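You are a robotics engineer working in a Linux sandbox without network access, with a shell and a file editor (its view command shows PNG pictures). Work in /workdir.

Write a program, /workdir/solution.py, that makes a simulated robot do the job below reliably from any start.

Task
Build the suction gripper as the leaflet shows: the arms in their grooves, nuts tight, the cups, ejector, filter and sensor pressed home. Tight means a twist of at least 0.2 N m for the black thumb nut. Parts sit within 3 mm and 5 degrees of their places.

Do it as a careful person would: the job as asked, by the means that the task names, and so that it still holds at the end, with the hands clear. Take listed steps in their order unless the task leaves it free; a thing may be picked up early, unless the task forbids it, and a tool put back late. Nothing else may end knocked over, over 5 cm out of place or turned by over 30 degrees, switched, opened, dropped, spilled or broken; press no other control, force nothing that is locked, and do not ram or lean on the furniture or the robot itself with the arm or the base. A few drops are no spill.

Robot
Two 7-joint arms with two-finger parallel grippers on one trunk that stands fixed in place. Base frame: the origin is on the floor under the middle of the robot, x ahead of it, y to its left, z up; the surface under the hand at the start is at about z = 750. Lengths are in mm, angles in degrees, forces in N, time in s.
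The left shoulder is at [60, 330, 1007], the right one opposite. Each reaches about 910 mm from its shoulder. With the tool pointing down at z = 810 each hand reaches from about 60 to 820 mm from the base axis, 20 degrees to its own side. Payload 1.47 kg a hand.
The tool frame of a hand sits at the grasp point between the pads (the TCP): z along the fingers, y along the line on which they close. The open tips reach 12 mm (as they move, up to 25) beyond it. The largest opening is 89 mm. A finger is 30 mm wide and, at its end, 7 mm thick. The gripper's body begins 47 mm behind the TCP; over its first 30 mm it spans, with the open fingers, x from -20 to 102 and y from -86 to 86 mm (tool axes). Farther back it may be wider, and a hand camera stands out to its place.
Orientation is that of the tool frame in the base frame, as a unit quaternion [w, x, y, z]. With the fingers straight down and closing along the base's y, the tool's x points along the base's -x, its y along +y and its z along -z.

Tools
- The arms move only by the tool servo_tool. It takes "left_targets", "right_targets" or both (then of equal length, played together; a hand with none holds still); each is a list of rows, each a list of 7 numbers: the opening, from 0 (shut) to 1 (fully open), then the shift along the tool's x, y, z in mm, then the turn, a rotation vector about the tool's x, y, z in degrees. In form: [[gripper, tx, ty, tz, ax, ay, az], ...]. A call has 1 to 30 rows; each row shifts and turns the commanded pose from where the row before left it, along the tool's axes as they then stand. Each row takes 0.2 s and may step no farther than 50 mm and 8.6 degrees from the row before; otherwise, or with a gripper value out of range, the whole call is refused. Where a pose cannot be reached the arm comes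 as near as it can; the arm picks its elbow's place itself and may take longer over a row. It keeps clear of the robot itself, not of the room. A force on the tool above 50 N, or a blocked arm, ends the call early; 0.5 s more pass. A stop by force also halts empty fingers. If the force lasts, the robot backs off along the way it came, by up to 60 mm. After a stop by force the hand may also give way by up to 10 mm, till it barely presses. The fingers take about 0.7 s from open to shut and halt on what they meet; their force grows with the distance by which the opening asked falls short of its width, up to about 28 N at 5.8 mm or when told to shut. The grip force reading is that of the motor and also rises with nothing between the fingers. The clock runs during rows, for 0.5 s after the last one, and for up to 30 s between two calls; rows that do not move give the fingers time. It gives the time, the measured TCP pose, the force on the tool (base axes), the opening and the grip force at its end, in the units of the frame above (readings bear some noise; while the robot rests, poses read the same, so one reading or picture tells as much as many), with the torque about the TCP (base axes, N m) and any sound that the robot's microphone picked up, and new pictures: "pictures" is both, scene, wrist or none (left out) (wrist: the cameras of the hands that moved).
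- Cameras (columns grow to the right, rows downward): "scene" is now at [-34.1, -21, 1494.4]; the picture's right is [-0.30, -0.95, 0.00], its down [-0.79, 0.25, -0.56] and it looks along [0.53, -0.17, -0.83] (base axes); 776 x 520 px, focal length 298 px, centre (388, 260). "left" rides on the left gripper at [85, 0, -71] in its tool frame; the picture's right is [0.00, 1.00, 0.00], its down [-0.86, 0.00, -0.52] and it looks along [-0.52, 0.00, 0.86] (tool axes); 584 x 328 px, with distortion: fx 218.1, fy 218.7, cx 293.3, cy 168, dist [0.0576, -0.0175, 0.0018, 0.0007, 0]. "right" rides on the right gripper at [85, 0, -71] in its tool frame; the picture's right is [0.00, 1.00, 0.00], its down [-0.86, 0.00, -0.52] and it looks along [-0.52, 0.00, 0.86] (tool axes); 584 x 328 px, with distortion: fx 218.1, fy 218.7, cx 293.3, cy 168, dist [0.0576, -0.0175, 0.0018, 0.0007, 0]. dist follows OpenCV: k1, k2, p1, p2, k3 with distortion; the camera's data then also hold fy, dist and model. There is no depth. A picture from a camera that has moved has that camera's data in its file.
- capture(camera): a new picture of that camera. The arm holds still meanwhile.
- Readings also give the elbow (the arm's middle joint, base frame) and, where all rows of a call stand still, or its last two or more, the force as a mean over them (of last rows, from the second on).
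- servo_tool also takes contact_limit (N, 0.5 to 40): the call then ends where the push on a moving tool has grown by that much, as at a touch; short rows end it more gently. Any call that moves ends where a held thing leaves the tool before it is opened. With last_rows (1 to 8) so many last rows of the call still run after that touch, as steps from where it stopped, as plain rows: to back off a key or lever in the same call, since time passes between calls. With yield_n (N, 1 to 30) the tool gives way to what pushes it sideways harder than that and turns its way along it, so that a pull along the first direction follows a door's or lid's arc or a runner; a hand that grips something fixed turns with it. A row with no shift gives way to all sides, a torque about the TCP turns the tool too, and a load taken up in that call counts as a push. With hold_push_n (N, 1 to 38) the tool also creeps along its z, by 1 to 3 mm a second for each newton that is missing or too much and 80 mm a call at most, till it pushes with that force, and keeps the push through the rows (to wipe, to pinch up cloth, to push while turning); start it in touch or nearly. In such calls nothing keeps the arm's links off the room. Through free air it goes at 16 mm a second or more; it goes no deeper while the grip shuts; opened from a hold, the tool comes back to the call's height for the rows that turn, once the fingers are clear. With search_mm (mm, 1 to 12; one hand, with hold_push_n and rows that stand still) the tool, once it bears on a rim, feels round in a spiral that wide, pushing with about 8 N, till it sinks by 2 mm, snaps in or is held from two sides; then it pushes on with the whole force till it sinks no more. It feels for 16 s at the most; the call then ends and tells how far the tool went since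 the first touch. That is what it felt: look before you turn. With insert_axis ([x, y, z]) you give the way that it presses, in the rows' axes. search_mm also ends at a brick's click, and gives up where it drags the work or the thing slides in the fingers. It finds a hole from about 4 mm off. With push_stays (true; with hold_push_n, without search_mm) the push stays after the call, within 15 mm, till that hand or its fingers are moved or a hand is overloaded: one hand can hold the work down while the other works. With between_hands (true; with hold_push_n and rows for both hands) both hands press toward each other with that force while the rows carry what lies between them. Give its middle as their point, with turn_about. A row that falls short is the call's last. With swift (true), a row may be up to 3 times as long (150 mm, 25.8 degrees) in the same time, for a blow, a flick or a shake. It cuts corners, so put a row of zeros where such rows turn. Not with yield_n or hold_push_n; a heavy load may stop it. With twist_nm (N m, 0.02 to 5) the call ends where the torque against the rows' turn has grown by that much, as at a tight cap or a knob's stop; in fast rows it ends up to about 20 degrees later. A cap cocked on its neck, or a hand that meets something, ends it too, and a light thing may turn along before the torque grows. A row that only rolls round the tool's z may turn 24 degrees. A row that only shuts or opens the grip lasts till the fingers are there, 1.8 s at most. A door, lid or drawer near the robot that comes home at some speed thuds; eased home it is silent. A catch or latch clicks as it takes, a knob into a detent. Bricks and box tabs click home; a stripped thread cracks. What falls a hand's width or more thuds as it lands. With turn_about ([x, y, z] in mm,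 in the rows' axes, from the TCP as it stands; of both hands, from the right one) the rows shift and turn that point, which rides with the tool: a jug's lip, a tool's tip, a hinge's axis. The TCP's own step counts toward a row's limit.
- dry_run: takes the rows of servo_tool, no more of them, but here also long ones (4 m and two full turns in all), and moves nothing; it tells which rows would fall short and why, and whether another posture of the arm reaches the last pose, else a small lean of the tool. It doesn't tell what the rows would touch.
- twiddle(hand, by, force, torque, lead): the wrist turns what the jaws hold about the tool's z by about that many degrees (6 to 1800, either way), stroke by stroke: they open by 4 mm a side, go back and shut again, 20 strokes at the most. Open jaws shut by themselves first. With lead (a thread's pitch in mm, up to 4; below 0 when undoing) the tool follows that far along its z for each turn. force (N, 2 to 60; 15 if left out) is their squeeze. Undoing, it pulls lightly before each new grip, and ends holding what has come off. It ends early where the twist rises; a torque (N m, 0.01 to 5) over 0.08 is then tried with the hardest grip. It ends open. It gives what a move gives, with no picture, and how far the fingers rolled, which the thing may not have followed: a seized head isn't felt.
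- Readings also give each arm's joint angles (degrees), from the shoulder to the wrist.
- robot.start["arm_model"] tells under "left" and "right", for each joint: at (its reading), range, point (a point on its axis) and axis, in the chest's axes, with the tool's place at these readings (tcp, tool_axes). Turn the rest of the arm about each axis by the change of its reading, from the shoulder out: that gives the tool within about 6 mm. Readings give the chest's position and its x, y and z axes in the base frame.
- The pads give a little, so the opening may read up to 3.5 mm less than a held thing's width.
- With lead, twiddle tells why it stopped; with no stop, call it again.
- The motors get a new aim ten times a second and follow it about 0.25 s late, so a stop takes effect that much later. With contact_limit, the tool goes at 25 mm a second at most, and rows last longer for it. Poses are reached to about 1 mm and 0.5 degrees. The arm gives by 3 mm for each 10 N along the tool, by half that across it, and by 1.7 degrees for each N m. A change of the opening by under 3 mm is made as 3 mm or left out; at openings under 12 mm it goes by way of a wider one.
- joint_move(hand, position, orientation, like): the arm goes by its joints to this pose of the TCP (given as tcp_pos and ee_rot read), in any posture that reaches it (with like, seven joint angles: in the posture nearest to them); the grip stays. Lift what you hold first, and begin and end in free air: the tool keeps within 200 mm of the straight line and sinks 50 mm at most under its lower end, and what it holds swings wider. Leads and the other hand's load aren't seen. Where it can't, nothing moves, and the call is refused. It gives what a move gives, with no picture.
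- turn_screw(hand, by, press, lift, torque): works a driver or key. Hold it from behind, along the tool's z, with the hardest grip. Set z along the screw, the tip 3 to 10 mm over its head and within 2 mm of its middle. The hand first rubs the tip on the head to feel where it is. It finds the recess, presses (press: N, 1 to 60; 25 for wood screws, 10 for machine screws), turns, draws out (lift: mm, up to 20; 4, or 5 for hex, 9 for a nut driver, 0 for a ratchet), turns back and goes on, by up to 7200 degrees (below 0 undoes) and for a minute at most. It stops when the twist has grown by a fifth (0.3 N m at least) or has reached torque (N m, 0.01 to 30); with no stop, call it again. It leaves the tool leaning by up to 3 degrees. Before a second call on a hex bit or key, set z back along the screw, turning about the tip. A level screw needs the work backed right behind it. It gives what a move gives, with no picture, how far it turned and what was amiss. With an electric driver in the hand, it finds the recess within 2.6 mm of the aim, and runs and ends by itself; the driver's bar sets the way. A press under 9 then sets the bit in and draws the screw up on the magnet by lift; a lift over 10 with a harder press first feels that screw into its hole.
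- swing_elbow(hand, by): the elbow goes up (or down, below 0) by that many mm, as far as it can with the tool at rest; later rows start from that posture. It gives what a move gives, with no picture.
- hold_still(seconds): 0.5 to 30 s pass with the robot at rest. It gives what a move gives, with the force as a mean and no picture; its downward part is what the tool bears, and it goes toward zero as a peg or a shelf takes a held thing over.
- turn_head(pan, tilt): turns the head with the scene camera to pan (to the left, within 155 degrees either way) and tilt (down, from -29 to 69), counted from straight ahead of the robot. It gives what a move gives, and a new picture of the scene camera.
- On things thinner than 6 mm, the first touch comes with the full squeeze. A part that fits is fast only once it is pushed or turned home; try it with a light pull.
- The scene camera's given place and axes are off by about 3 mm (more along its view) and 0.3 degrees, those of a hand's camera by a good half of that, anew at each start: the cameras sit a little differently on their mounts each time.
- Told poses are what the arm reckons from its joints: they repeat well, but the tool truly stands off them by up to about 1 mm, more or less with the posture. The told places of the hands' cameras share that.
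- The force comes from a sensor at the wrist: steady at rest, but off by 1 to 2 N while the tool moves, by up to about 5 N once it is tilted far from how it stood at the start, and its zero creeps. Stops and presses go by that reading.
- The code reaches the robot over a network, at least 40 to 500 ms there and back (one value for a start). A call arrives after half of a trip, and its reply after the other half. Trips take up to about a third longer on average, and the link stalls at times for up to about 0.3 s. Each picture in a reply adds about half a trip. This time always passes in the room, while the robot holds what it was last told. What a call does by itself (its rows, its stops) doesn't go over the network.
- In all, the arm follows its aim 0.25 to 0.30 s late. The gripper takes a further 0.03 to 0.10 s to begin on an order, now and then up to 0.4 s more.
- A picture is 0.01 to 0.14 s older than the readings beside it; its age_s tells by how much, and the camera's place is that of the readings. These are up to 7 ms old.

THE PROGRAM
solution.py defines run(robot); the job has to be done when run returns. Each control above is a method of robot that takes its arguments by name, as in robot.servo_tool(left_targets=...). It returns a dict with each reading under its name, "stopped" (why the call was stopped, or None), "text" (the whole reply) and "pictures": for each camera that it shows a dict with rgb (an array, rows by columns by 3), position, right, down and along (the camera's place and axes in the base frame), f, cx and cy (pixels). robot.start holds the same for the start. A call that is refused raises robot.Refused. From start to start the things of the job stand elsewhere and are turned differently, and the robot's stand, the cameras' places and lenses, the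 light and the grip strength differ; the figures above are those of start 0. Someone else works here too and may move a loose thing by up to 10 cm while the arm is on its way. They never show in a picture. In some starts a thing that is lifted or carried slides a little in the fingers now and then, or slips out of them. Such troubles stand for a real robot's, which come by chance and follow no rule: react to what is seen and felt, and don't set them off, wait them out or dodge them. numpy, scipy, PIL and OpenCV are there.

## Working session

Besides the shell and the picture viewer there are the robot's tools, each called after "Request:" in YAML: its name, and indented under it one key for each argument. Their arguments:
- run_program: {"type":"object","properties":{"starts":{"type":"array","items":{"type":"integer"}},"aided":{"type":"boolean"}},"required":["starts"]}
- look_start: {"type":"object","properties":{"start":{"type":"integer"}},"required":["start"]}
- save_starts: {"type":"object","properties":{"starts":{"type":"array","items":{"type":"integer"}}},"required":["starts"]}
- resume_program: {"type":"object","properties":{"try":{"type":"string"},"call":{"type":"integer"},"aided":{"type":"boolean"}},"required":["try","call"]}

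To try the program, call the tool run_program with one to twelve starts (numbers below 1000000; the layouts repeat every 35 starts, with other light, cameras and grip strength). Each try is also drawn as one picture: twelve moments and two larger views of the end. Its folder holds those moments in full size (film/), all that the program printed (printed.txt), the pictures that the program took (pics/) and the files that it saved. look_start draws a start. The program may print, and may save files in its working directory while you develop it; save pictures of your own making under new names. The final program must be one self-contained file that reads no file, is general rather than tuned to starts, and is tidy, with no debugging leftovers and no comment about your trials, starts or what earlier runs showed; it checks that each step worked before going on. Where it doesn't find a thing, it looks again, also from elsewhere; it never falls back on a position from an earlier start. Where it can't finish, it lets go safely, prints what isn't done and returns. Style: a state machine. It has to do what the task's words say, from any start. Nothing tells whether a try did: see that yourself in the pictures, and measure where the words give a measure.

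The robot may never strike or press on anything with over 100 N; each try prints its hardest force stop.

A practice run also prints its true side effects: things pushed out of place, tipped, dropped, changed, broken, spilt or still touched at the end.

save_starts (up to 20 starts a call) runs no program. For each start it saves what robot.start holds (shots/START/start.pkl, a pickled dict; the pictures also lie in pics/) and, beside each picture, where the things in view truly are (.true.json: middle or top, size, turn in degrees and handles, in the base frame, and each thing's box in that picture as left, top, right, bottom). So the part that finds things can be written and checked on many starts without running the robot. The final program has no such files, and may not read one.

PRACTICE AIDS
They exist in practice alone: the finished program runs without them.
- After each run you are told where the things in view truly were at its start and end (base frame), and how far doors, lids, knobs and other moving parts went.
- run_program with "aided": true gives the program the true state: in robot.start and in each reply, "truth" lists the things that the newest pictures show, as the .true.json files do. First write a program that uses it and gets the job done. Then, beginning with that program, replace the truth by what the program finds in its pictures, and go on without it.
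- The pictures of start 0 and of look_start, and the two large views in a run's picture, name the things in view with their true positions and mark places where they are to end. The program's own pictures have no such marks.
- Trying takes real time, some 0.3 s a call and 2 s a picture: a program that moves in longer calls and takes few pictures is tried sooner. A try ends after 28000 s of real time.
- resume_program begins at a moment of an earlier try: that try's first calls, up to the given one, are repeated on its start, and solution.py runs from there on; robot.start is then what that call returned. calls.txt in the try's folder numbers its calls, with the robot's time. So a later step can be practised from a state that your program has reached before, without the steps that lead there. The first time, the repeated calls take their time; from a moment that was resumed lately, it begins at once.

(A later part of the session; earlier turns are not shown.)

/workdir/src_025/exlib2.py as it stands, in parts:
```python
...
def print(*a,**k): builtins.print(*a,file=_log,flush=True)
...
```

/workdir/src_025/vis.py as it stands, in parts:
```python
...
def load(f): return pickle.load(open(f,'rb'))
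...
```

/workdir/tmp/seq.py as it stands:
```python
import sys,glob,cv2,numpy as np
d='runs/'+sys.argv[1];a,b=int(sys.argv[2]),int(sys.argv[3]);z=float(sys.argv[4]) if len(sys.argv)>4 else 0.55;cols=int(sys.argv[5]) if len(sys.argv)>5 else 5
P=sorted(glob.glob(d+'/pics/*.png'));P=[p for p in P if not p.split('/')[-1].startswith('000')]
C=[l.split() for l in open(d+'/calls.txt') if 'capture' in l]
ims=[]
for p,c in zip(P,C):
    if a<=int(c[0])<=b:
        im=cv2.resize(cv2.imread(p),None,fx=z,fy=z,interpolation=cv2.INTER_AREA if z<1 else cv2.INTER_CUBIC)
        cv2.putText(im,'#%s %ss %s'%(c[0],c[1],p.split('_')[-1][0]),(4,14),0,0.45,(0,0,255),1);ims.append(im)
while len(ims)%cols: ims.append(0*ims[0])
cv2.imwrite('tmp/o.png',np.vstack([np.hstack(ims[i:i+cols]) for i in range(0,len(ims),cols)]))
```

Request:
run_program:
  starts: [1401,1406,1407,1409,1410,1413,1417,1420,1422,1424,1426,1427]

```text
start 1401: the program ran to its end; ended at 1807 s after 813 calls; force stops 0; side effects: none; picture: runs/025_start1401/film.png
truly, at the start (base frame, mm): long silver arm middle [717.0, 237.0, 780.0], turned -87.0 degrees; short black arm middle [655.0, 138.0, 788.0], turned -90.0 degrees; long silver arm middle [655.0, 76.0, 788.0], turned -90.0 degrees; black thumb nut middle [464.0, 27.0, 767.0], turned -28.0 degrees; blue bellows cup middle [769.0, -157.0, 774.0], turned 167.0 degrees; blue bellows cup middle [696.0, -305.0, 774.0], turned -36.0 degrees; black thumb nut middle [487.0, -37.0, 767.0], turned 2.0 degrees; orange flat cup middle [577.0, -505.0, 762.0], turned -2.0 degrees; orange flat cup middle [790.0, -469.0, 762.0], turned -166.0 degrees; black thumb nut middle [530.0, -187.0, 767.0], turned -154.0 degrees; blue bellows cup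 middle [717.0, -479.0, 774.0], turned -71.0 degrees; blue bellows cup middle [654.0, -366.0, 774.0], turned -3.0 degrees; red ejector middle [578.0, -311.0, 767.0], turned 65.0 degrees; white filter middle [423.0, -264.0, 761.0], turned 49.0 degrees; green vacuum sensor middle [502.0, -256.0, 770.0], turned -7.0 degrees; white antistatic t-shirt middle [598.0, -621.0, 793.0], its own corners (two of the hem, then the upper outer ends) [[473.0, -627.0, 759.0], [618.0, -604.0, 752.0], [501.0, -726.0, 753.0], [516.0, -558.0, 751.0]], the middle of its top edge [725.0, -649.0, 763.0], 13% lying open
truly, at the end (base frame, mm): long silver arm middle [640.0, -8.0, 847.0], turned -90.0 degrees; short black arm middle [639.0, -120.0, 847.0], turned -90.0 degrees; long silver arm middle [640.0, -232.0, 847.0], turned -90.0 degrees; black thumb nut middle [640.0, -8.0, 848.0], turned -62.0 degrees; blue bellows cup middle [718.0, -8.0, 877.0], turned 171.0 degrees; blue bellows cup middle [562.0, -8.0, 877.0], turned -35.0 degrees; black thumb nut middle [640.0, -232.0, 848.0], turned -22.0 degrees; orange flat cup middle [589.0, -120.0, 873.0], turned -84.0 degrees; orange flat cup middle [689.0, -120.0, 873.0], turned -166.0 degrees; black thumb nut middle [640.0, -120.0, 848.0], turned 173.0 degrees; blue bellows cup middle [562.0, -232.0, 877.0], turned -73.0 degrees; blue bellows cup middle [718.0, -233.0, 877.0], turned -25.0 degrees; red ejector middle [666.0, -64.0, 849.0], turned -174.0 degrees; white filter middle [614.0, -64.0, 848.0], turned 128.0 degrees; green vacuum sensor middle [640.0, -176.0, 843.0], turned 127.0 degrees; white antistatic t-shirt middle [598.0, -621.0, 793.0], its own corners (two of the hem, then the upper outer ends) [[473.0, -627.0,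 759.0], [618.0, -604.0, 752.0], [501.0, -726.0, 753.0], [516.0, -558.0, 751.0]], the middle of its top edge [725.0, -649.0, 763.0], 13% lying open
The left arm is in place.
The right arm is in place.
The middle arm is in place.
The left nut is in place.
The right nut is in place.
The middle nut is in place.
The far cup of the left arm is in place.
The near cup of the left arm is in place.
The far cup of the right arm is in place.
The near cup of the right arm is in place.
The far cup of the middle arm is in place.
The near cup of the middle arm is in place.
There is no way to take the ejector where it lies.
There is no way to take the ejector where it lies.
There is no way to take the ejector where it lies.
There is no way to take the ejector where it lies.
There is no way to take the ejector where it lies.
There is no way to take the ejector where it lies.
The ejector is in place.
The filter is in place.
The sensor is in place.
The gripper is built.

start 1406: the program ran to its end; ended at 1561 s after 705 calls; force stops 0; side effects: none; picture: runs/025_start1406/film.png
truly, at the start (base frame, mm): long silver arm middle [728.0, 154.0, 788.0], turned -91.0 degrees; short black arm middle [705.0, 88.0, 788.0], turned -90.0 degrees; long silver arm middle [705.0, 26.0, 788.0], turned -90.0 degrees; black thumb nut middle [424.0, -87.0, 759.0], turned 52.0 degrees; blue bellows cup middle [839.0, -136.0, 766.0], turned 165.0 degrees; blue bellows cup middle [796.0, -233.0, 774.0], turned 20.0 degrees; black thumb nut middle [502.0, 75.0, 767.0], turned -97.0 degrees; orange flat cup middle [629.0, -420.0, 770.0], turned -49.0 degrees; orange flat cup middle [739.0, -427.0, 770.0], turned 52.0 degrees; black thumb nut middle [559.0, -165.0,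 767.0], turned -39.0 degrees; blue bellows cup middle [692.0, -531.0, 774.0], turned 179.0 degrees; blue bellows cup middle [832.0, -552.0, 766.0], turned 178.0 degrees; red ejector middle [642.0, -333.0, 767.0], turned -63.0 degrees; white filter middle [462.0, -196.0, 761.0], turned 41.0 degrees; green vacuum sensor middle [432.0, -389.0, 762.0], turned 15.0 degrees; gripper body middle [690.0, -170.0, 805.0], turned -90.0 degrees
truly, at the end (base frame, mm): long silver arm middle [689.0, -58.0, 847.0], turned -90.0 degrees; short black arm middle [689.0, -170.0, 847.0], turned -90.0 degrees; long silver arm middle [690.0, -282.0, 847.0], turned -91.0 degrees; black thumb nut middle [690.0, -282.0, 848.0], turned 15.0 degrees; blue bellows cup middle [611.0, -58.0, 877.0], turned -103.0 degrees; blue bellows cup middle [767.0, -57.0, 877.0], turned -177.0 degrees; black thumb nut middle [689.0, -58.0, 848.0], turned -119.0 degrees; orange flat cup middle [739.0, -170.0, 873.0], turned -49.0 degrees; orange flat cup middle [639.0, -170.0, 874.0], turned 61.0 degrees; black thumb nut middle [690.0, -170.0, 848.0], turned -66.0 degrees; blue bellows cup middle [768.0, -283.0, 877.0], turned -175.0 degrees; blue bellows cup middle [612.0, -281.0, 877.0], turned -178.0 degrees; red ejector middle [716.0, -114.0, 849.0], turned 159.0 degrees; white filter middle [664.0, -114.0, 848.0], turned 125.0 degrees; green vacuum sensor middle [690.0, -226.0, 843.0], turned -170.0 degrees
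The left arm is in place.
The right arm is in place.
The middle arm is in place.
The left nut is in place.
The right nut is in place.
The middle nut is in place.
The blue cup is not where it was.
The far cup of the left arm is in place.
The near cup of the left arm is in place.
The far cup of the right arm is in place.
The near cup of the right arm is in place.
The far cup of the middle arm is in place.
The near cup of the middle arm is in place.
The ejector is in place.
joint_move was refused: it found no way there; nothing moved.
The filter is in place.
The sensor is in place.
The gripper is built.

start 1407: the program ran to its end; ended at 1652 s after 705 calls; force stops 0; side effects: none; picture: runs/025_start1407/film.png
truly, at the start (base frame, mm): long silver arm middle [669.0, 299.0, 780.0], turned -88.0 degrees; short black arm middle [666.0, 241.0, 785.0], turned 101.0 degrees; long silver arm middle [711.0, 131.0, 788.0], turned 99.0 degrees; black thumb nut middle [457.0, 77.0, 767.0], turned -30.0 degrees; blue bellows cup middle [757.0, 35.0, 774.0], turned -141.0 degrees; blue bellows cup middle [748.0, -224.0, 774.0], turned -33.0 degrees; black thumb nut middle [452.0, -45.0, 767.0], turned 72.0 degrees; orange flat cup middle [680.0, -383.0, 770.0], turned 37.0 degrees; orange flat cup middle [801.0, -356.0, 762.0], turned 25.0 degrees; black thumb nut middle [433.0, 250.0, 763.0], turned 85.0 degrees; blue bellows cup middle [751.0, -436.0, 774.0], turned 71.0 degrees; blue bellows cup middle [617.0, -328.0, 774.0], turned -138.0 degrees; red ejector middle [590.0, -277.0, 767.0], turned 162.0 degrees; white filter middle [460.0, -401.0, 769.0], turned 148.0 degrees; green vacuum sensor middle [529.0, -117.0, 770.0], turned 29.0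 degrees; gripper body middle [640.0, -70.0, 805.0], turned -90.0 degrees
truly, at the end (base frame, mm): long silver arm middle [640.0, 42.0, 847.0], turned -90.0 degrees; short black arm middle [639.0, -70.0, 847.0], turned 90.0 degrees; long silver arm middle [639.0, -182.0, 847.0], turned 90.0 degrees; black thumb nut middle [640.0, -182.0, 848.0], turned -56.0 degrees; blue bellows cup middle [562.0, 42.0, 877.0], turned -153.0 degrees; blue bellows cup middle [718.0, 42.0, 877.0], turned -31.0 degrees; black thumb nut middle [640.0, -70.0, 848.0], turned 46.0 degrees; orange flat cup middle [689.0, -70.0, 873.0], turned 47.0 degrees; orange flat cup middle [589.0, -70.0, 874.0], turned -63.0 degrees; black thumb nut middle [640.0, 42.0, 848.0], turned -160.0 degrees; blue bellows cup middle [561.0, -182.0, 877.0], turned 73.0 degrees; blue bellows cup middle [717.0, -182.0, 877.0], turned -142.0 degrees; red ejector middle [666.0, -14.0, 849.0], turned 175.0 degrees; white filter middle [614.0, -14.0, 848.0], turned 123.0 degrees; green vacuum sensor middle [640.0, -126.0, 843.0], turned -64.0 degrees; white antistatic t-shirt middle [598.0, -571.0, 793.0], its own corners (two of the hem, then the upper outer ends) [[473.0, -577.0, 759.0], [618.0, -554.0, 752.0], [501.0, -676.0, 753.0], [516.0, -508.0, 751.0]], the middle of its top edge [725.0, -599.0, 763.0], 13% lying open
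The left arm is in place.
The right arm is in place.
The middle arm is in place.
The left nut is in place.
The right nut is in place.
The middle nut is in place.
The far cup of the left arm is in place.
The near cup of the left arm is in place.
The far cup of the right arm is in place.
The near cup of the right arm is in place.
the orange cup is not in the fingers.
The far cup of the middle arm is in place.
The near cup of the middle arm is in place.
The ejector is in place.
The filter is in place.
The sensor is in place.
The gripper is built.

start 1409: the program ran to its end; ended at 1659 s after 736 calls; force stops 0; side effects: none; picture: runs/025_start1409/film.png
truly, at the start (base frame, mm): long silver arm middle [625.0, 156.0, 788.0], turned 118.0 degrees; short black arm middle [651.0, 263.0, 772.0], turned 90.0 degrees; long silver arm middle [751.0, 72.0, 780.0], turned 1.0 degrees; black thumb nut middle [484.0, 25.0, 767.0], turned 148.0 degrees; blue bellows cup middle [542.0, -252.0, 774.0], turned 75.0 degrees; blue bellows cup middle [756.0, -67.0, 774.0], turned -123.0 degrees; black thumb nut middle [503.0, 74.0, 767.0], turned 165.0 degrees; orange flat cup middle [569.0, -385.0, 770.0], turned 49.0 degrees; orange flat cup middle [575.0, -467.0, 770.0], turned 44.0 degrees; black thumb nut middle [478.0, -184.0, 767.0], turned 38.0 degrees; blue bellows cup middle [661.0, -399.0, 774.0], turned -168.0 degrees; blue bellows cup middle [641.0, -480.0, 774.0], turned -156.0 degrees; red ejector middle [805.0, -107.0, 759.0], turned -104.0 degrees; white filter middle [495.0, -509.0, 761.0], turned -84.0 degrees; green vacuum sensor middle [429.0, -454.0, 767.0], turned -173.0 degrees; gripper body middle [640.0, -120.0, 805.0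], turned -90.0 degrees
truly, at the end (base frame, mm): long silver arm middle [640.0, -232.0, 847.0], turned 90.0 degrees; short black arm middle [640.0, -120.0, 847.0], turned -90.0 degrees; long silver arm middle [640.0, -8.0, 847.0], turned 90.0 degrees; black thumb nut middle [640.0, -232.0, 848.0], turned 120.0 degrees; blue bellows cup middle [562.0, -8.0, 877.0], turned 78.0 degrees; blue bellows cup middle [718.0, -8.0, 877.0], turned -126.0 degrees; black thumb nut middle [640.0, -8.0, 848.0], turned 139.0 degrees; orange flat cup middle [690.0, -120.0, 873.0], turned 99.0 degrees; orange flat cup middle [590.0, -120.0, 873.0], turned 45.0 degrees; black thumb nut middle [640.0, -120.0, 848.0], turned 16.0 degrees; blue bellows cup middle [718.0, -232.0, 877.0], turned -164.0 degrees; blue bellows cup middle [562.0, -232.0, 877.0], turned -149.0 degrees; red ejector middle [666.0, -64.0, 849.0], turned 172.0 degrees; white filter middle [614.0, -64.0, 848.0], turned 66.0 degrees; green vacuum sensor middle [640.0, -176.0, 843.0], turned -23.0 degrees; white antistatic t-shirt middle [598.0, -621.0, 793.0], its own corners (two of the hem, then the upper outer ends) [[473.0, -627.0, 759.0], [618.0, -604.0, 752.0], [501.0, -726.0, 753.0], [516.0, -558.0, 751.0]], the middle of its top edge [725.0, -649.0, 763.0], 13% lying open
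the left arm did not get to its aim: stopped (left hand): the held thing left the tool; the commanded pose is now the measured one.
The left arm is in place.
The long arm is not where it was.
The right arm is in place.
The middle arm is in place.
The left nut is in place.
The right nut is in place.
The middle nut is in place.
The far cup of the left arm is in place.
The near cup of the left arm is in place.
The far cup of the right arm is in place.
The near cup of the right arm is in place.
the orange cup has turned in the fingers.
The far cup of the middle arm is in place.
The near cup of the middle arm is in place.
The ejector is in place.
The filter is in place.
The sensor is in place.
The gripper is built.

start 1410: the program ran to its end; ended at 1542 s after 703 calls; force stops 0; side effects: none; picture: runs/025_start1410/film.png
truly, at the start (base frame, mm): long silver arm middle [723.0, 297.0, 780.0], turned -84.0 degrees; short black arm middle [693.0, 224.0, 782.0], turned -67.0 degrees; long silver arm middle [789.0, -120.0, 772.0], turned 1.0 degrees; black thumb nut middle [526.0, 71.0, 767.0], turned 57.0 degrees; blue bellows cup middle [763.0, -253.0, 774.0], turned 43.0 degrees; blue bellows cup middle [624.0, -254.0, 774.0], turned 165.0 degrees; black thumb nut middle [455.0, -72.0, 767.0], turned -174.0 degrees; orange flat cup middle [582.0, -342.0, 770.0], turned 83.0 degrees; orange flat cup middle [655.0, -332.0, 770.0], turned -90.0 degrees; black thumb nut middle [533.0, 193.0, 767.0], turned 63.0 degrees; blue bellows cup middle [789.0, -350.0, 766.0], turned 43.0 degrees; blue bellows cup middle [667.0, -425.0, 774.0], turned 114.0 degrees; red ejector middle [551.0, -128.0, 767.0], turned 55.0 degrees; white filter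 middle [394.0, -377.0, 761.0], turned -139.0 degrees; green vacuum sensor middle [474.0, -221.0, 770.0], turned -64.0 degrees; white antistatic t-shirt middle [598.0, -571.0, 793.0], its own corners (two of the hem, then the upper outer ends) [[473.0, -577.0, 759.0], [618.0, -554.0, 752.0], [501.0, -676.0, 753.0], [516.0, -508.0, 751.0]], the middle of its top edge [725.0, -599.0, 763.0], 13% lying open
truly, at the end (base frame, mm): long silver arm middle [639.0, 42.0, 847.0], turned -89.0 degrees; short black arm middle [640.0, -70.0, 847.0], turned -90.0 degrees; long silver arm middle [640.0, -182.0, 847.0], turned -90.0 degrees; black thumb nut middle [640.0, -182.0, 848.0], turned 32.0 degrees; blue bellows cup middle [717.0, 43.0, 877.0], turned 39.0 degrees; blue bellows cup middle [561.0, 41.0, 877.0], turned 165.0 degrees; black thumb nut middle [640.0, -70.0, 848.0], turned 158.0 degrees; orange flat cup middle [591.0, -70.0, 874.0], turned 79.0 degrees; orange flat cup middle [690.0, -70.0, 874.0], turned -83.0 degrees; black thumb nut middle [639.0, 42.0, 848.0], turned 32.0 degrees; blue bellows cup middle [718.0, -182.0, 877.0], turned 41.0 degrees; blue bellows cup middle [562.0, -182.0, 877.0], turned 108.0 degrees; red ejector middle [666.0, -14.0, 849.0], turned 167.0 degrees; white filter middle [614.0, -14.0, 848.0], turned -158.0 degrees; green vacuum sensor middle [640.0, -126.0, 843.0], turned -71.0 degrees; white antistatic t-shirt middle [598.0, -571.0, 793.0], its own corners (two of the hem, then the upper outer ends) [[473.0, -577.0, 759.0], [618.0, -554.0, 752.0], [501.0, -676.0, 753.0], [516.0, -508.0, 751.0]], the middle of its top edge [725.0, -599.0, 763.0], 13% lying open
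The left arm is in place.
The right arm is in place.
The middle arm is in place.
The left nut is in place.
The right nut is in place.
The middle nut is in place.
The far cup of the left arm is in place.
The near cup of the left arm is in place.
The far cup of the right arm is in place.
The near cup of the right arm is in place.
The far cup of the middle arm is in place.
The near cup of the middle arm is in place.
The ejector is in place.
The filter is in place.
The sensor is in place.
The gripper is built.

start 1413: the program ran to its end; ended at 1627 s after 716 calls; force stops 0; side effects: none; picture: runs/025_start1413/film.png
truly, at the start (base frame, mm): long silver arm middle [655.0, 250.0, 788.0], turned -90.0 degrees; short black arm middle [662.0, 150.0, 779.0], turned 87.0 degrees; long silver arm middle [655.0, 126.0, 788.0], turned -90.0 degrees; black thumb nut middle [531.0, 75.0, 767.0], turned 162.0 degrees; blue bellows cup middle [745.0, -27.0, 774.0], turned -173.0 degrees; blue bellows cup middle [705.0, -253.0, 774.0], turned -142.0 degrees; black thumb nut middle [386.0, 191.0, 759.0], turned -106.0 degrees; orange flat cup middle [782.0, -382.0, 762.0], turned 95.0 degrees; orange flat cup middle [602.0, -412.0, 770.0], turned -139.0 degrees; black thumb nut middle [473.0, 123.0, 767.0], turned 9.0 degrees; blue bellows cup middle [708.0, -340.0, 774.0], turned 82.0 degrees; blue bellows cup middle [764.0, -318.0, 774.0], turned -164.0 degrees; red ejector middle [598.0, -297.0, 767.0], turned -42.0 degrees; white filter middle [474.0, -146.0, 769.0], turned -32.0 degrees; green vacuum sensor middle [534.0, -289.0, 770.0], turned 108.0 degrees; gripper body middle [640.0, -70.0, 805.0], turned -90.0 degrees
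truly, at the end (base frame, mm): long silver arm middle [639.0, -182.0, 847.0], turned -91.0 degrees; short black arm middle [639.0, -70.0, 847.0], turned 90.0 degrees; long silver arm middle [640.0, 42.0, 847.0], turned -90.0 degrees; black thumb nut middle [640.0, -70.0, 848.0], turned 138.0 degrees; blue bellows cup middle [562.0, 43.0, 877.0], turned -68.0 degrees; blue bellows cup middle [718.0, 41.0, 877.0], turned 141.0 degrees; black thumb nut middle [640.0, 42.0, 848.0], turned -144.0 degrees; orange flat cup middle [689.0, -70.0, 874.0], turned 35.0 degrees; orange flat cup middle [589.0, -70.0, 873.0], turned 173.0 degrees; black thumb nut middle [639.0, -182.0, 848.0], turned -41.0 degrees; blue bellows cup middle [561.0, -181.0, 877.0], turned 91.0 degrees; blue bellows cup middle [717.0, -183.0, 877.0], turned -164.0 degrees; red ejector middle [666.0, -14.0, 849.0], turned -171.0 degrees; white filter middle [614.0, -14.0, 848.0], turned 127.0 degrees; green vacuum sensor middle [639.0, -126.0, 843.0], turned 39.0 degrees; white antistatic t-shirt middle [598.0, -571.0, 793.0], its own corners (two of the hem, then the upper outer ends) [[473.0, -577.0, 759.0], [618.0, -554.0, 752.0], [501.0, -676.0, 753.0], [516.0, -508.0, 751.0]], the middle of its top edge [725.0, -599.0, 763.0], 13% lying open
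The left arm is in place.
The right arm is in place.
The middle arm is in place.
The left nut is in place.
The right nut is in place.
The middle nut is in place.
The far cup of the left arm is in place.
The near cup of the left arm is in place.
The far cup of the right arm is in place.
The near cup of the right arm is in place.
The far cup of the middle arm is in place.
the orange cup has turned in the fingers.
The near cup of the middle arm is in place.
The ejector is in place.
The filter is in place.
The sensor is in place.
The gripper is built.

start 1417: the program ran to its end; ended at 1684 s after 707 calls; force stops 0; side effects: none; picture: runs/025_start1417/film.png
truly, at the start (base frame, mm): long silver arm middle [655.0, 200.0, 788.0], turned -90.0 degrees; short black arm middle [733.0, 155.0, 784.0], turned -96.0 degrees; long silver arm middle [541.0, 16.0, 780.0], turned -180.0 degrees; black thumb nut middle [291.0, 40.0, 759.0], turned -157.0 degrees; blue bellows cup middle [793.0, -23.0, 766.0], turned -30.0 degrees; blue bellows cup middle [610.0, -346.0, 774.0], turned -17.0 degrees; black thumb nut middle [367.0, -139.0, 759.0], turned -118.0 degrees; orange flat cup middle [660.0, -395.0, 770.0], turned 179.0 degrees; orange flat cup middle [775.0, -507.0, 762.0], turned 75.0 degrees; black thumb nut middle [478.0, 2.0, 767.0], turned -93.0 degrees; blue bellows cup middle [564.0, -488.0, 774.0], turned -19.0 degrees; blue bellows cup middle [689.0, -474.0, 774.0], turned 89.0 degrees; red ejector middle [733.0, -226.0, 767.0], turned 47.0 degrees; white filter middle [475.0, -109.0, 769.0], turned 100.0 degrees; green vacuum sensor middle [428.0, -207.0, 762.0], turned -141.0 degrees; gripper body middle [640.0, -120.0,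 805.0], turned -90.0 degrees
truly, at the end (base frame, mm): long silver arm middle [641.0, -232.0, 847.0], turned -90.0 degrees; short black arm middle [639.0, -120.0, 847.0], turned -90.0 degrees; long silver arm middle [639.0, -8.0, 847.0], turned 90.0 degrees; black thumb nut middle [640.0, -8.0, 848.0], turned 174.0 degrees; blue bellows cup middle [718.0, -7.0, 877.0], turned -101.0 degrees; blue bellows cup middle [562.0, -8.0, 877.0], turned -10.0 degrees; black thumb nut middle [640.0, -120.0, 848.0], turned -169.0 degrees; orange flat cup middle [689.0, -119.0, 874.0], turned -177.0 degrees; orange flat cup middle [589.0, -120.0, 873.0], turned 79.0 degrees; black thumb nut middle [640.0, -232.0, 848.0], turned -136.0 degrees; blue bellows cup middle [563.0, -232.0, 877.0], turned -19.0 degrees; blue bellows cup middle [719.0, -231.0, 877.0], turned 87.0 degrees; red ejector middle [666.0, -64.0, 849.0], turned -172.0 degrees; white filter middle [613.0, -64.0, 848.0], turned 113.0 degrees; green vacuum sensor middle [640.0, -176.0, 843.0], turned -84.0 degrees; white antistatic t-shirt middle [598.0, -621.0, 793.0], its own corners (two of the hem, then the upper outer ends) [[473.0, -627.0, 759.0], [618.0, -604.0, 752.0], [501.0, -726.0, 753.0], [516.0, -558.0, 751.0]], the middle of its top edge [725.0, -649.0, 763.0], 13% lying open
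The left arm is in place.
The right arm is in place.
The middle arm is in place.
The left nut is in place.
The right nut is in place.
the right arm did not get to its aim: stopped (right hand): the held thing left the tool; the commanded pose is now the measured one.
The middle nut is in place.
The far cup of the left arm is in place.
The near cup of the left arm is in place.
The far cup of the right arm is in place.
The near cup of the right arm is in place.
The far cup of the middle arm is in place.
The near cup of the middle arm is in place.
The ejector is in place.
The filter is in place.
The sensor is in place.
The gripper is built.

start 1420: the program ran to its end; ended at 1570 s after 667 calls; force stops 0; side effects: none; picture: runs/025_start1420/film.png
truly, at the start (base frame, mm): long silver arm middle [769.0, 248.0, 780.0], turned -88.0 degrees; short black arm middle [705.0, 138.0, 788.0], turned -90.0 degrees; long silver arm middle [705.0, 76.0, 788.0], turned -90.0 degrees; black thumb nut middle [557.0, -117.0, 767.0], turned -136.0 degrees; blue bellows cup middle [807.0, -229.0, 774.0], turned 67.0 degrees; blue bellows cup middle [746.0, -333.0, 774.0], turned 107.0 degrees; black thumb nut middle [396.0, 32.0, 759.0], turned 71.0 degrees; orange flat cup middle [811.0, -367.0, 770.0], turned -103.0 degrees; orange flat cup middle [666.0, -375.0, 770.0], turned 20.0 degrees; black thumb nut middle [423.0, -132.0, 759.0], turned -20.0 degrees; blue bellows cup middle [787.0, -482.0, 774.0], turned -19.0 degrees; blue bellows cup middle [815.0, -425.0, 774.0], turned 145.0 degrees; red ejector middle [595.0, -186.0, 767.0], turned 76.0 degrees; white filter middle [568.0, -415.0, 769.0], turned -104.0 degrees; green vacuum sensor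 middle [450.0, -281.0, 762.0], turned 52.0 degrees
truly, at the end (base frame, mm): long silver arm middle [689.0, -8.0, 847.0], turned -90.0 degrees; short black arm middle [690.0, -120.0, 847.0], turned -90.0 degrees; long silver arm middle [690.0, -232.0, 847.0], turned -90.0 degrees; black thumb nut middle [690.0, -232.0, 848.0], turned -165.0 degrees; blue bellows cup middle [767.0, -8.0, 877.0], turned -13.0 degrees; blue bellows cup middle [611.0, -8.0, 877.0], turned 114.0 degrees; black thumb nut middle [689.0, -8.0, 848.0], turned 52.0 degrees; orange flat cup middle [740.0, -120.0, 873.0], turned -96.0 degrees; orange flat cup middle [640.0, -120.0, 873.0], turned 19.0 degrees; black thumb nut middle [689.0, -120.0, 848.0], turned -49.0 degrees; blue bellows cup middle [612.0, -232.0, 877.0], turned -9.0 degrees; blue bellows cup middle [768.0, -233.0, 877.0], turned 144.0 degrees; red ejector middle [716.0, -64.0, 849.0], turned -157.0 degrees; white filter middle [663.0, -64.0, 848.0], turned 117.0 degrees; green vacuum sensor middle [690.0, -176.0, 843.0], turned -66.0 degrees
The left arm is in place.
The right arm is in place.
The middle arm is in place.
The left nut is in place.
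The right nut is in place.
The middle nut is in place.
The far cup of the left arm is in place.
The near cup of the left arm is in place.
The far cup of the right arm is in place.
The near cup of the right arm is in place.
The far cup of the middle arm is in place.
The near cup of the middle arm is in place.
The ejector is in place.
The filter is in place.
The sensor is in place.
The gripper is built.

start 1422: the program ran to its end; ended at 1643 s after 658 calls; force stops 0; side effects: none; picture: runs/025_start1422/film.png
truly, at the start (base frame, mm): long silver arm middle [655.0, 150.0, 788.0], turned -90.0 degrees; short black arm middle [655.0, 88.0, 788.0], turned -90.0 degrees; long silver arm middle [655.0, 26.0, 788.0], turned -90.0 degrees; black thumb nut middle [485.0, -159.0, 767.0], turned -7.0 degrees; blue bellows cup middle [798.0, -313.0, 766.0], turned 98.0 degrees; blue bellows cup middle [760.0, -234.0, 774.0], turned -10.0 degrees; black thumb nut middle [528.0, 47.0, 767.0], turned -179.0 degrees; orange flat cup middle [759.0, -558.0, 762.0], turned 73.0 degrees; orange flat cup middle [632.0, -519.0, 770.0], turned 170.0 degrees; black thumb nut middle [380.0, -122.0, 759.0], turned -164.0 degrees; blue bellows cup middle [690.0, -482.0, 774.0], turned -106.0 degrees; blue bellows cup middle [599.0, -445.0, 774.0], turned 66.0 degrees; red ejector middle [548.0, -177.0, 767.0], turned -1.0 degrees; white filter middle [538.0, -534.0, 769.0], turned -66.0 degrees; green vacuum sensor middle [486.0, -375.0, 770.0], turned 179.0 degrees; gripper body middle [640.0, -170.0, 805.0], turned -90.0 degrees
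truly, at the end (base frame, mm): long silver arm middle [639.0, -58.0, 847.0], turned -89.0 degrees; short black arm middle [639.0, -170.0, 847.0], turned -90.0 degrees; long silver arm middle [640.0, -282.0, 847.0], turned -90.0 degrees; black thumb nut middle [640.0, -170.0, 848.0], turned -34.0 degrees; blue bellows cup middle [561.0, -59.0, 877.0], turned 97.0 degrees; blue bellows cup middle [717.0, -58.0, 877.0], turned -111.0 degrees; black thumb nut middle [640.0, -58.0, 848.0], turned 149.0 degrees; orange flat cup middle [589.0, -171.0, 873.0], turned 67.0 degrees; orange flat cup middle [689.0, -170.0, 873.0], turned 162.0 degrees; black thumb nut middle [640.0, -282.0, 848.0], turned 175.0 degrees; blue bellows cup middle [562.0, -282.0, 877.0], turned -106.0 degrees; blue bellows cup middle [718.0, -282.0, 877.0], turned 66.0 degrees; red ejector middle [666.0, -114.0, 849.0], turned -156.0 degrees; white filter middle [614.0, -115.0, 848.0], turned 147.0 degrees; green vacuum sensor middle [639.0, -226.0, 843.0], turned -98.0 degrees; white antistatic t-shirt middle [598.0, -671.0, 793.0], its own corners (two of the hem, then the upper outer ends) [[473.0, -677.0, 759.0], [618.0, -654.0, 752.0], [501.0, -776.0, 753.0], [516.0, -608.0, 751.0]], the middle of its top edge [725.0, -699.0, 763.0], 13% lying open
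The left arm is in place.
The right arm is in place.
The middle arm is in place.
The left nut is in place.
the thumb nut is not in the fingers.
The right nut is in place.
The middle nut is in place.
The far cup of the left arm is in place.
The near cup of the left arm is in place.
The far cup of the right arm is in place.
The near cup of the right arm is in place.
The far cup of the middle arm is in place.
The near cup of the middle arm is in place.
The ejector is in place.
The filter is in place.
The sensor is in place.
The gripper is built.

start 1424: the program ran to its end; ended at 1695 s after 724 calls; force stops 0; side effects: none; picture: runs/025_start1424/film.png
truly, at the start (base frame, mm): long silver arm middle [686.0, 233.0, 780.0], turned -100.0 degrees; short black arm middle [740.0, 130.0, 784.0], turned -101.0 degrees; long silver arm middle [655.0, 76.0, 788.0], turned -90.0 degrees; black thumb nut middle [458.0, 178.0, 767.0], turned -121.0 degrees; blue bellows cup middle [739.0, -20.0, 774.0], turned 158.0 degrees; blue bellows cup middle [803.0, -346.0, 766.0], turned -8.0 degrees; black thumb nut middle [333.0, -1.0, 759.0], turned 98.0 degrees; orange flat cup middle [653.0, -471.0, 770.0], turned -107.0 degrees; orange flat cup middle [584.0, -359.0, 770.0], turned 92.0 degrees; black thumb nut middle [464.0, -137.0, 767.0], turned -87.0 degrees; blue bellows cup middle [790.0, -490.0, 766.0], turned -41.0 degrees; blue bellows cup middle [596.0, -485.0, 774.0], turned -96.0 degrees; red ejector middle [739.0, -270.0, 767.0], turned 4.0 degrees; white filter middle [381.0, -364.0, 761.0], turned 41.0 degrees; green vacuum sensor middle [469.0, -442.0, 770.0], turned 73.0 degrees; white antistatic t-shirt middle [598.0, -621.0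, 793.0], its own corners (two of the hem, then the upper outer ends) [[473.0, -627.0, 759.0], [618.0, -604.0, 752.0], [501.0, -726.0, 753.0], [516.0, -558.0, 751.0]], the middle of its top edge [725.0, -649.0, 763.0], 13% lying open
truly, at the end (base frame, mm): long silver arm middle [639.0, -8.0, 847.0], turned -90.0 degrees; short black arm middle [639.0, -120.0, 847.0], turned -90.0 degrees; long silver arm middle [639.0, -232.0, 847.0], turned -91.0 degrees; black thumb nut middle [639.0, -8.0, 848.0], turned 158.0 degrees; blue bellows cup middle [717.0, -8.0, 877.0], turned 61.0 degrees; blue bellows cup middle [561.0, -8.0, 877.0], turned 0.0 degrees; black thumb nut middle [640.0, -232.0, 848.0], turned 63.0 degrees; orange flat cup middle [589.0, -120.0, 874.0], turned -116.0 degrees; orange flat cup middle [689.0, -120.0, 873.0], turned 94.0 degrees; black thumb nut middle [639.0, -120.0, 848.0], turned -114.0 degrees; blue bellows cup middle [561.0, -231.0, 877.0], turned -33.0 degrees; blue bellows cup middle [717.0, -233.0, 877.0], turned -94.0 degrees; red ejector middle [666.0, -64.0, 849.0], turned -142.0 degrees; white filter middle [614.0, -64.0, 848.0], turned 90.0 degrees; green vacuum sensor middle [640.0, -176.0, 843.0], turned -101.0 degrees; white antistatic t-shirt middle [598.0, -621.0, 793.0], its own corners (two of the hem, then the upper outer ends) [[473.0, -627.0, 759.0], [618.0, -604.0, 752.0], [501.0, -726.0, 753.0], [516.0, -558.0, 751.0]], the middle of its top edge [725.0, -649.0, 763.0], 13% lying open
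The left arm is in place.
The right arm is in place.
The middle arm is in place.
the left arm did not get to its aim: stopped (left hand): the held thing left the tool; the commanded pose is now the measured one.
The left nut is in place.
The right nut is in place.
The middle nut is in place.
The far cup of the left arm is in place.
The near cup of the left arm is in place.
The far cup of the right arm is in place.
The near cup of the right arm is in place.
The far cup of the middle arm is in place.
The near cup of the middle arm is in place.
The ejector is in place.
The filter is in place.
The sensor is in place.
The gripper is built.

start 1426: the program ran to its end; ended at 1518 s after 703 calls; force stops 0; side effects: none; picture: runs/025_start1426/film.png
truly, at the start (base frame, mm): long silver arm middle [655.0, 250.0, 788.0], turned -90.0 degrees; short black arm middle [655.0, 188.0, 788.0], turned -90.0 degrees; long silver arm middle [655.0, 126.0, 788.0], turned -90.0 degrees; black thumb nut middle [478.0, 112.0, 767.0], turned 50.0 degrees; blue bellows cup middle [664.0, -291.0, 774.0], turned -50.0 degrees; blue bellows cup middle [790.0, -13.0, 766.0], turned 91.0 degrees; black thumb nut middle [505.0, 235.0, 767.0], turned 141.0 degrees; orange flat cup middle [584.0, -310.0, 770.0], turned -1.0 degrees; orange flat cup middle [773.0, -460.0, 762.0], turned -49.0 degrees; black thumb nut middle [493.0, 42.0, 767.0], turned 8.0 degrees; blue bellows cup middle [696.0, -424.0, 774.0], turned 142.0 degrees; blue bellows cup middle [634.0, -405.0, 774.0], turned -33.0 degrees; red ejector middle [656.0, -239.0, 767.0], turned 158.0 degrees; white filter middle [521.0, -121.0, 769.0], turned 4.0 degrees; green vacuum sensor middle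 [441.0, -225.0, 762.0], turned 12.0 degrees; gripper body middle [640.0, -70.0, 805.0], turned -90.0 degrees
truly, at the end (base frame, mm): long silver arm middle [640.0, 42.0, 847.0], turned -90.0 degrees; short black arm middle [639.0, -70.0, 847.0], turned -90.0 degrees; long silver arm middle [641.0, -182.0, 847.0], turned -90.0 degrees; black thumb nut middle [640.0, -182.0, 848.0], turned 25.0 degrees; blue bellows cup middle [562.0, 42.0, 877.0], turned -52.0 degrees; blue bellows cup middle [718.0, 41.0, 877.0], turned 97.0 degrees; black thumb nut middle [640.0, 42.0, 848.0], turned 117.0 degrees; orange flat cup middle [689.0, -70.0, 873.0], turned -5.0 degrees; orange flat cup middle [589.0, -70.0, 873.0], turned -37.0 degrees; black thumb nut middle [640.0, -70.0, 848.0], turned -34.0 degrees; blue bellows cup middle [562.0, -182.0, 877.0], turned 139.0 degrees; blue bellows cup middle [719.0, -183.0, 877.0], turned -43.0 degrees; red ejector middle [666.0, -14.0, 849.0], turned 130.0 degrees; white filter middle [614.0, -14.0, 847.0], turned 142.0 degrees; green vacuum sensor middle [640.0, -126.0, 843.0], turned -122.0 degrees; white antistatic t-shirt middle [598.0, -571.0, 793.0], its own corners (two of the hem, then the upper outer ends) [[473.0, -577.0, 759.0], [618.0, -554.0, 752.0], [501.0, -676.0, 753.0], [516.0, -508.0, 751.0]], the middle of its top edge [725.0, -599.0, 763.0], 13% lying open
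The left arm is in place.
The right arm is in place.
The middle arm is in place.
The left nut is in place.
The right nut is in place.
The middle nut is in place.
The far cup of the left arm is in place.
The near cup of the left arm is in place.
The far cup of the right arm is in place.
The near cup of the right arm is in place.
The far cup of the middle arm is in place.
The near cup of the middle arm is in place.
joint_move was refused: it found no way there; nothing moved.
The ejector is in place.
The filter is in place.
The sensor is in place.
The gripper is built.

start 1427: the program ran to its end; ended at 1722 s after 737 calls; force stops 0; side effects: none; picture: runs/025_start1427/film.png
truly, at the start (base frame, mm): long silver arm middle [655.0, 200.0, 788.0], turned -90.0 degrees; short black arm middle [671.0, 178.0, 780.0], turned 94.0 degrees; long silver arm middle [655.0, 76.0, 788.0], turned -90.0 degrees; black thumb nut middle [531.0, 182.0, 767.0], turned 73.0 degrees; blue bellows cup middle [814.0, -326.0, 766.0], turned -6.0 degrees; blue bellows cup middle [754.0, -162.0, 774.0], turned 157.0 degrees; black thumb nut middle [428.0, -76.0, 759.0], turned -33.0 degrees; orange flat cup middle [695.0, -357.0, 770.0], turned -40.0 degrees; orange flat cup middle [759.0, -470.0, 770.0], turned -87.0 degrees; black thumb nut middle [429.0, 155.0, 759.0], turned -143.0 degrees; blue bellows cup middle [595.0, -361.0, 774.0], turned -21.0 degrees; blue bellows cup middle [708.0, -460.0, 774.0], turned -172.0 degrees; red ejector middle [736.0, -260.0, 767.0], turned 46.0 degrees; white filter middle [460.0, -319.0, 769.0], turned -116.0 degrees; green vacuum sensor middle [553.0, -416.0, 770.0], turned -59.0 degrees; gripper body middle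 [640.0, -120.0, 805.0], turned -90.0 degrees
truly, at the end (base frame, mm): long silver arm middle [640.0, -8.0, 847.0], turned -90.0 degrees; short black arm middle [640.0, -120.0, 847.0], turned 90.0 degrees; long silver arm middle [641.0, -232.0, 847.0], turned -90.0 degrees; black thumb nut middle [640.0, -8.0, 848.0], turned 51.0 degrees; blue bellows cup middle [561.0, -8.0, 877.0], turned 3.0 degrees; blue bellows cup middle [718.0, -8.0, 878.0], turned -35.0 degrees; black thumb nut middle [640.0, -120.0, 848.0], turned -62.0 degrees; orange flat cup middle [690.0, -120.0, 873.0], turned -135.0 degrees; orange flat cup middle [590.0, -120.0, 874.0], turned -42.0 degrees; black thumb nut middle [640.0, -232.0, 848.0], turned -170.0 degrees; blue bellows cup middle [718.0, -232.0, 877.0], turned -15.0 degrees; blue bellows cup middle [562.0, -232.0, 877.0], turned -164.0 degrees; red ejector middle [666.0, -64.0, 849.0], turned 173.0 degrees; white filter middle [614.0, -64.0, 848.0], turned 53.0 degrees; green vacuum sensor middle [640.0, -176.0, 843.0], turned -108.0 degrees; white antistatic t-shirt middle [598.0, -621.0, 793.0], its own corners (two of the hem, then the upper outer ends) [[473.0, -627.0, 759.0], [618.0, -604.0, 752.0], [501.0, -726.0, 753.0], [516.0, -558.0, 751.0]], the middle of its top edge [725.0, -649.0, 763.0], 13% lying open
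the ejector is not in the fingers.
The left arm is in place.
The right arm is in place.
The middle arm is in place.
The left nut is in place.
The right nut is in place.
The middle nut is in place.
The far cup of the left arm is in place.
The near cup of the left arm is in place.
The far cup of the right arm is in place.
The near cup of the right arm is in place.
the right hand was held back.
The far cup of the middle arm is in place.
the orange cup has turned in the fingers.
The near cup of the middle arm is in place.
The ejector is in place.
The filter is in place.
The sensor is in place.
The gripper is built.
```

```bash
cd /workdir; cat tmp/ends.py; python tmp/ends.py 025 -2; cp tmp/o.png tmp/ends025.png; python - <<'E'
import cv2
im=cv2.imread('/workdir/tmp/ends025.png');print(im.shape)
E
grep -c . runs/025_start1401/calls.txt; grep -n twiddle runs/025_start1401/calls.txt | tail -3; for s in 1401 1406 1407 1409 1410 1413 1417 1420 1422 1424 1426 1427; do echo -n "$s:$(grep -c twiddle runs/025_start$s/calls.txt) "; cmp runs/025_start$s/solution.py solution.py; done
```

```text
import sys,glob,cv2,numpy as np
run=sys.argv[1];k=int(sys.argv[2]) if len(sys.argv)>2 else -2
ims=[]
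for d in sorted(glob.glob(f'runs/{run}_start*')):
    p=sorted(glob.glob(d+'/pics/*.png'))[k]
    im=cv2.imread(p);h,w=im.shape[:2]
    im=im[20:260,w//2-160:w//2+160]
    im=cv2.resize(im,None,fx=1.25,fy=1.25,interpolation=cv2.INTER_CUBIC)
    cv2.putText(im,d[-3:] if len(d.split('start')[1])==3 else d.split('start')[1],(4,18),0,0.6,(0,0,255),2);ims.append(im)
while len(ims)%4: ims.append(0*ims[0])
cv2.imwrite('tmp/o.png',np.vstack([np.hstack(ims[i:i+4]) for i in range(0,len(ims),4)]))
(900, 1600, 3)
812
294:294 838.6 s twiddle
295:295 897.7 s twiddle
296:296 939.8 s twiddle
1401:9 1406:9 1407:9 1409:9 1410:9 1413:9 1417:9 1420:9 1422:9 1424:9 1426:9 1427:9 
```

View /workdir/tmp/ends025.png

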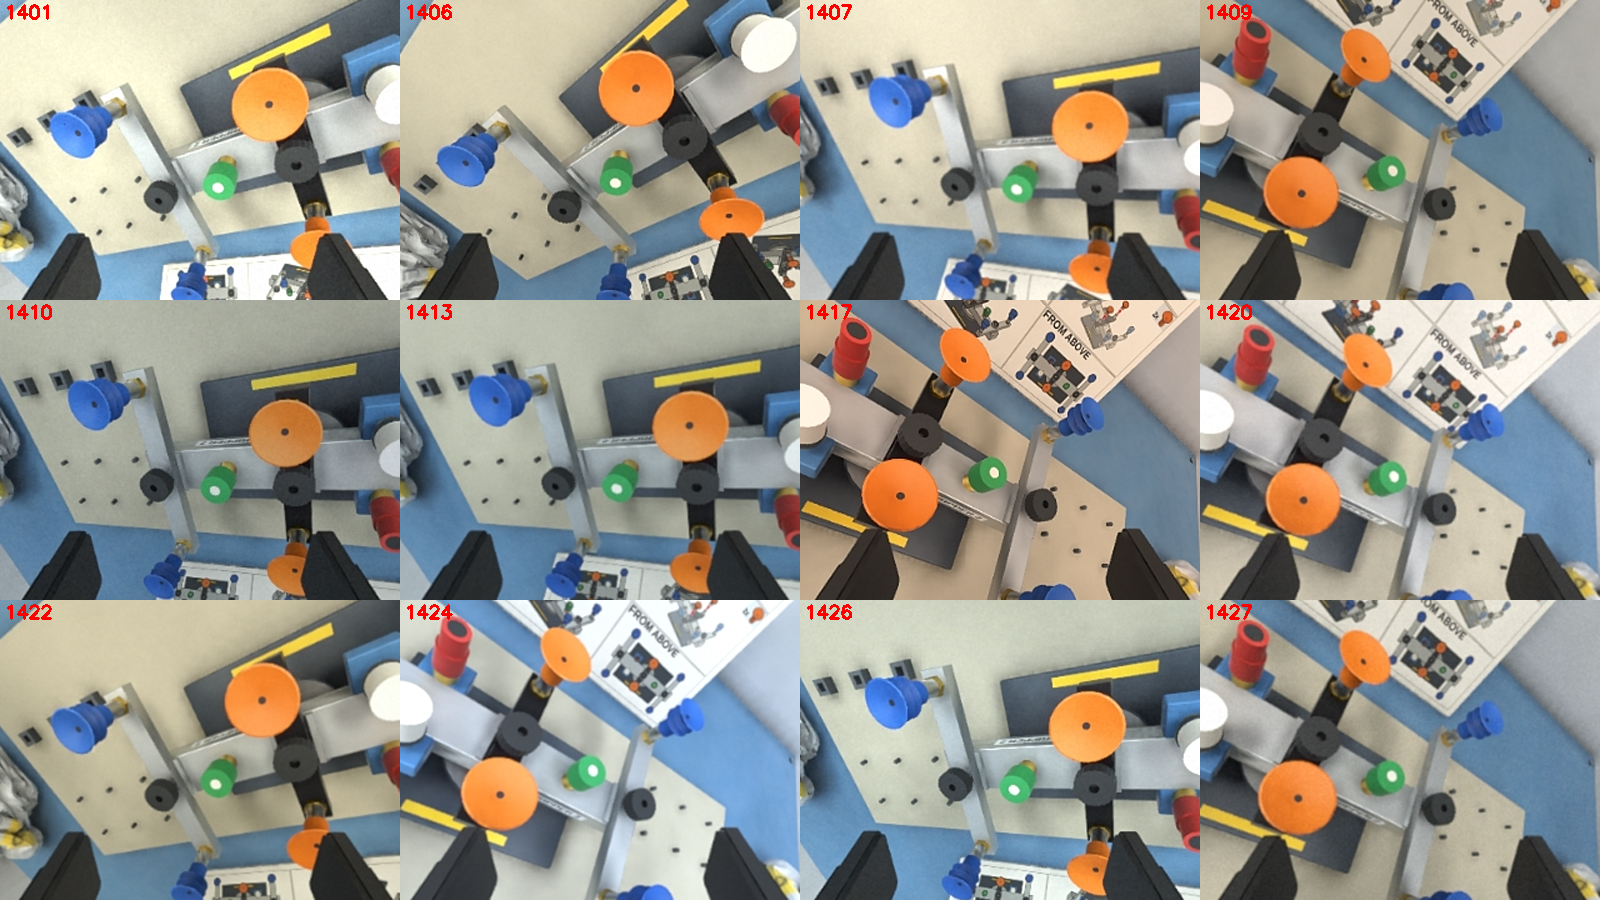

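```bash
cd /workdir; python - <<'E'
import glob,json
for run,a,b in (('025_start1401',490,720),):
    d='runs/'+run
    P=[p for p in sorted(glob.glob(d+'/pics/*.png')) if not p.split('/')[-1].startswith('000')]
    C=[int(l.split()[0]) for l in open(d+'/calls.txt') if 'capture' in l]
    print(' '.join('%d%s(%d,%d,%d)'%(c,p.split('_')[-1][0],*json.load(open(p[:-3]+'json'))['position']) for c,p in zip(C,P) if a<c<b))
E
```

```text
491r(578,-410,901) 495r(482,-47,873) 503r(385,27,946) 510r(387,27,947) 513r(695,-90,981) 515r(695,-89,966) 517r(695,-89,959) 526r(696,-89,946) 530r(696,-88,1001) 534r(564,-39,1017) 536r(439,-109,1116) 538r(360,-282,1065) 540r(621,-457,1042) 542r(759,-395,1032) 544r(747,-143,1044) 547l(473,123,1121) 549l(364,19,1067) 551l(578,181,1039) 553l(802,154,1070) 555l(704,-34,1060) 559r(641,-264,934) 563r(501,-208,1093) 565r(274,-232,1059) 567r(504,-409,1033) 569r(734,-465,1052) 571r(742,-208,1034) 574l(520,228,1097) 576l(404,-45,1036) 578l(417,293,1029) 580l(757,191,1061) 582l(537,220,1102) 584l(343,-15,1023) 586l(519,208,1021) 588l(783,257,1048) 590l(816,-2,1015) 594r(511,-146,1106) 596r(369,-291,1014) 598r(501,-446,1032) 600r(709,-452,1048) 602r(748,-176,1036) 604r(521,-188,1090) 606r(459,-272,1050) 608r(648,-456,1057) 610r(815,-398,1059) 613r(642,-109,1023) 616l(478,108,1111) 618l(326,61,1040) 620l(574,241,1004) 622l(828,176,1044) 624l(654,-107,1051) 626l(450,133,1072) 628l(400,0,1052) 630l(525,352,1041) 632l(715,212,1045) 634l(731,-105,1043) 638r(485,-291,1088) 640r(320,-188,1066) 642r(521,-571,1024) 645r(624,-229,1001) 647r(568,-191,1115) 649r(457,-257,1041) 651r(530,-583,1041) 653r(822,-477,1062) 655r(689,-160,1044) 658l(448,142,1081) 660l(352,76,1038) 662l(468,220,1089) 664l(716,100,1031) 666l(733,-115,1035) 671r(611,-284,949) 678r(640,-260,933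) 682r(452,44,900) 693l(433,19,943) 700l(434,18,943) 704l(536,-63,924) 706l(538,-65,906) 708l(538,-64,901)
```

```bash
cd /workdir; python - <<'E'
import glob,cv2,numpy as np
d='runs/025_start1401'
P=[p for p in sorted(glob.glob(d+'/pics/*.png')) if not p.split('/')[-1].startswith('000')]
C=[int(l.split()[0]) for l in open(d+'/calls.txt') if 'capture' in l]
D=dict(zip(C,P));ims=[]
for c in (C[6],C[7],538,540,559,565,567,596,598,671,678,682):
    im=cv2.resize(cv2.imread(D[c]),None,fx=.8,fy=.8,interpolation=cv2.INTER_AREA);cv2.putText(im,'#%d'%c,(4,16),0,.55,(0,0,255),2);ims.append(im)
cv2.imwrite('tmp/o.png',np.vstack([np.hstack(ims[i:i+3]) for i in range(0,12,3)]))
E
python tmp/seq.py 025_start1427 0 1 >/dev/null 2>&1 || true; ls -l tmp/o.png
```

```text
-rw-r--r-- 1 agent agent 2277417 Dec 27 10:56 tmp/o.png
```

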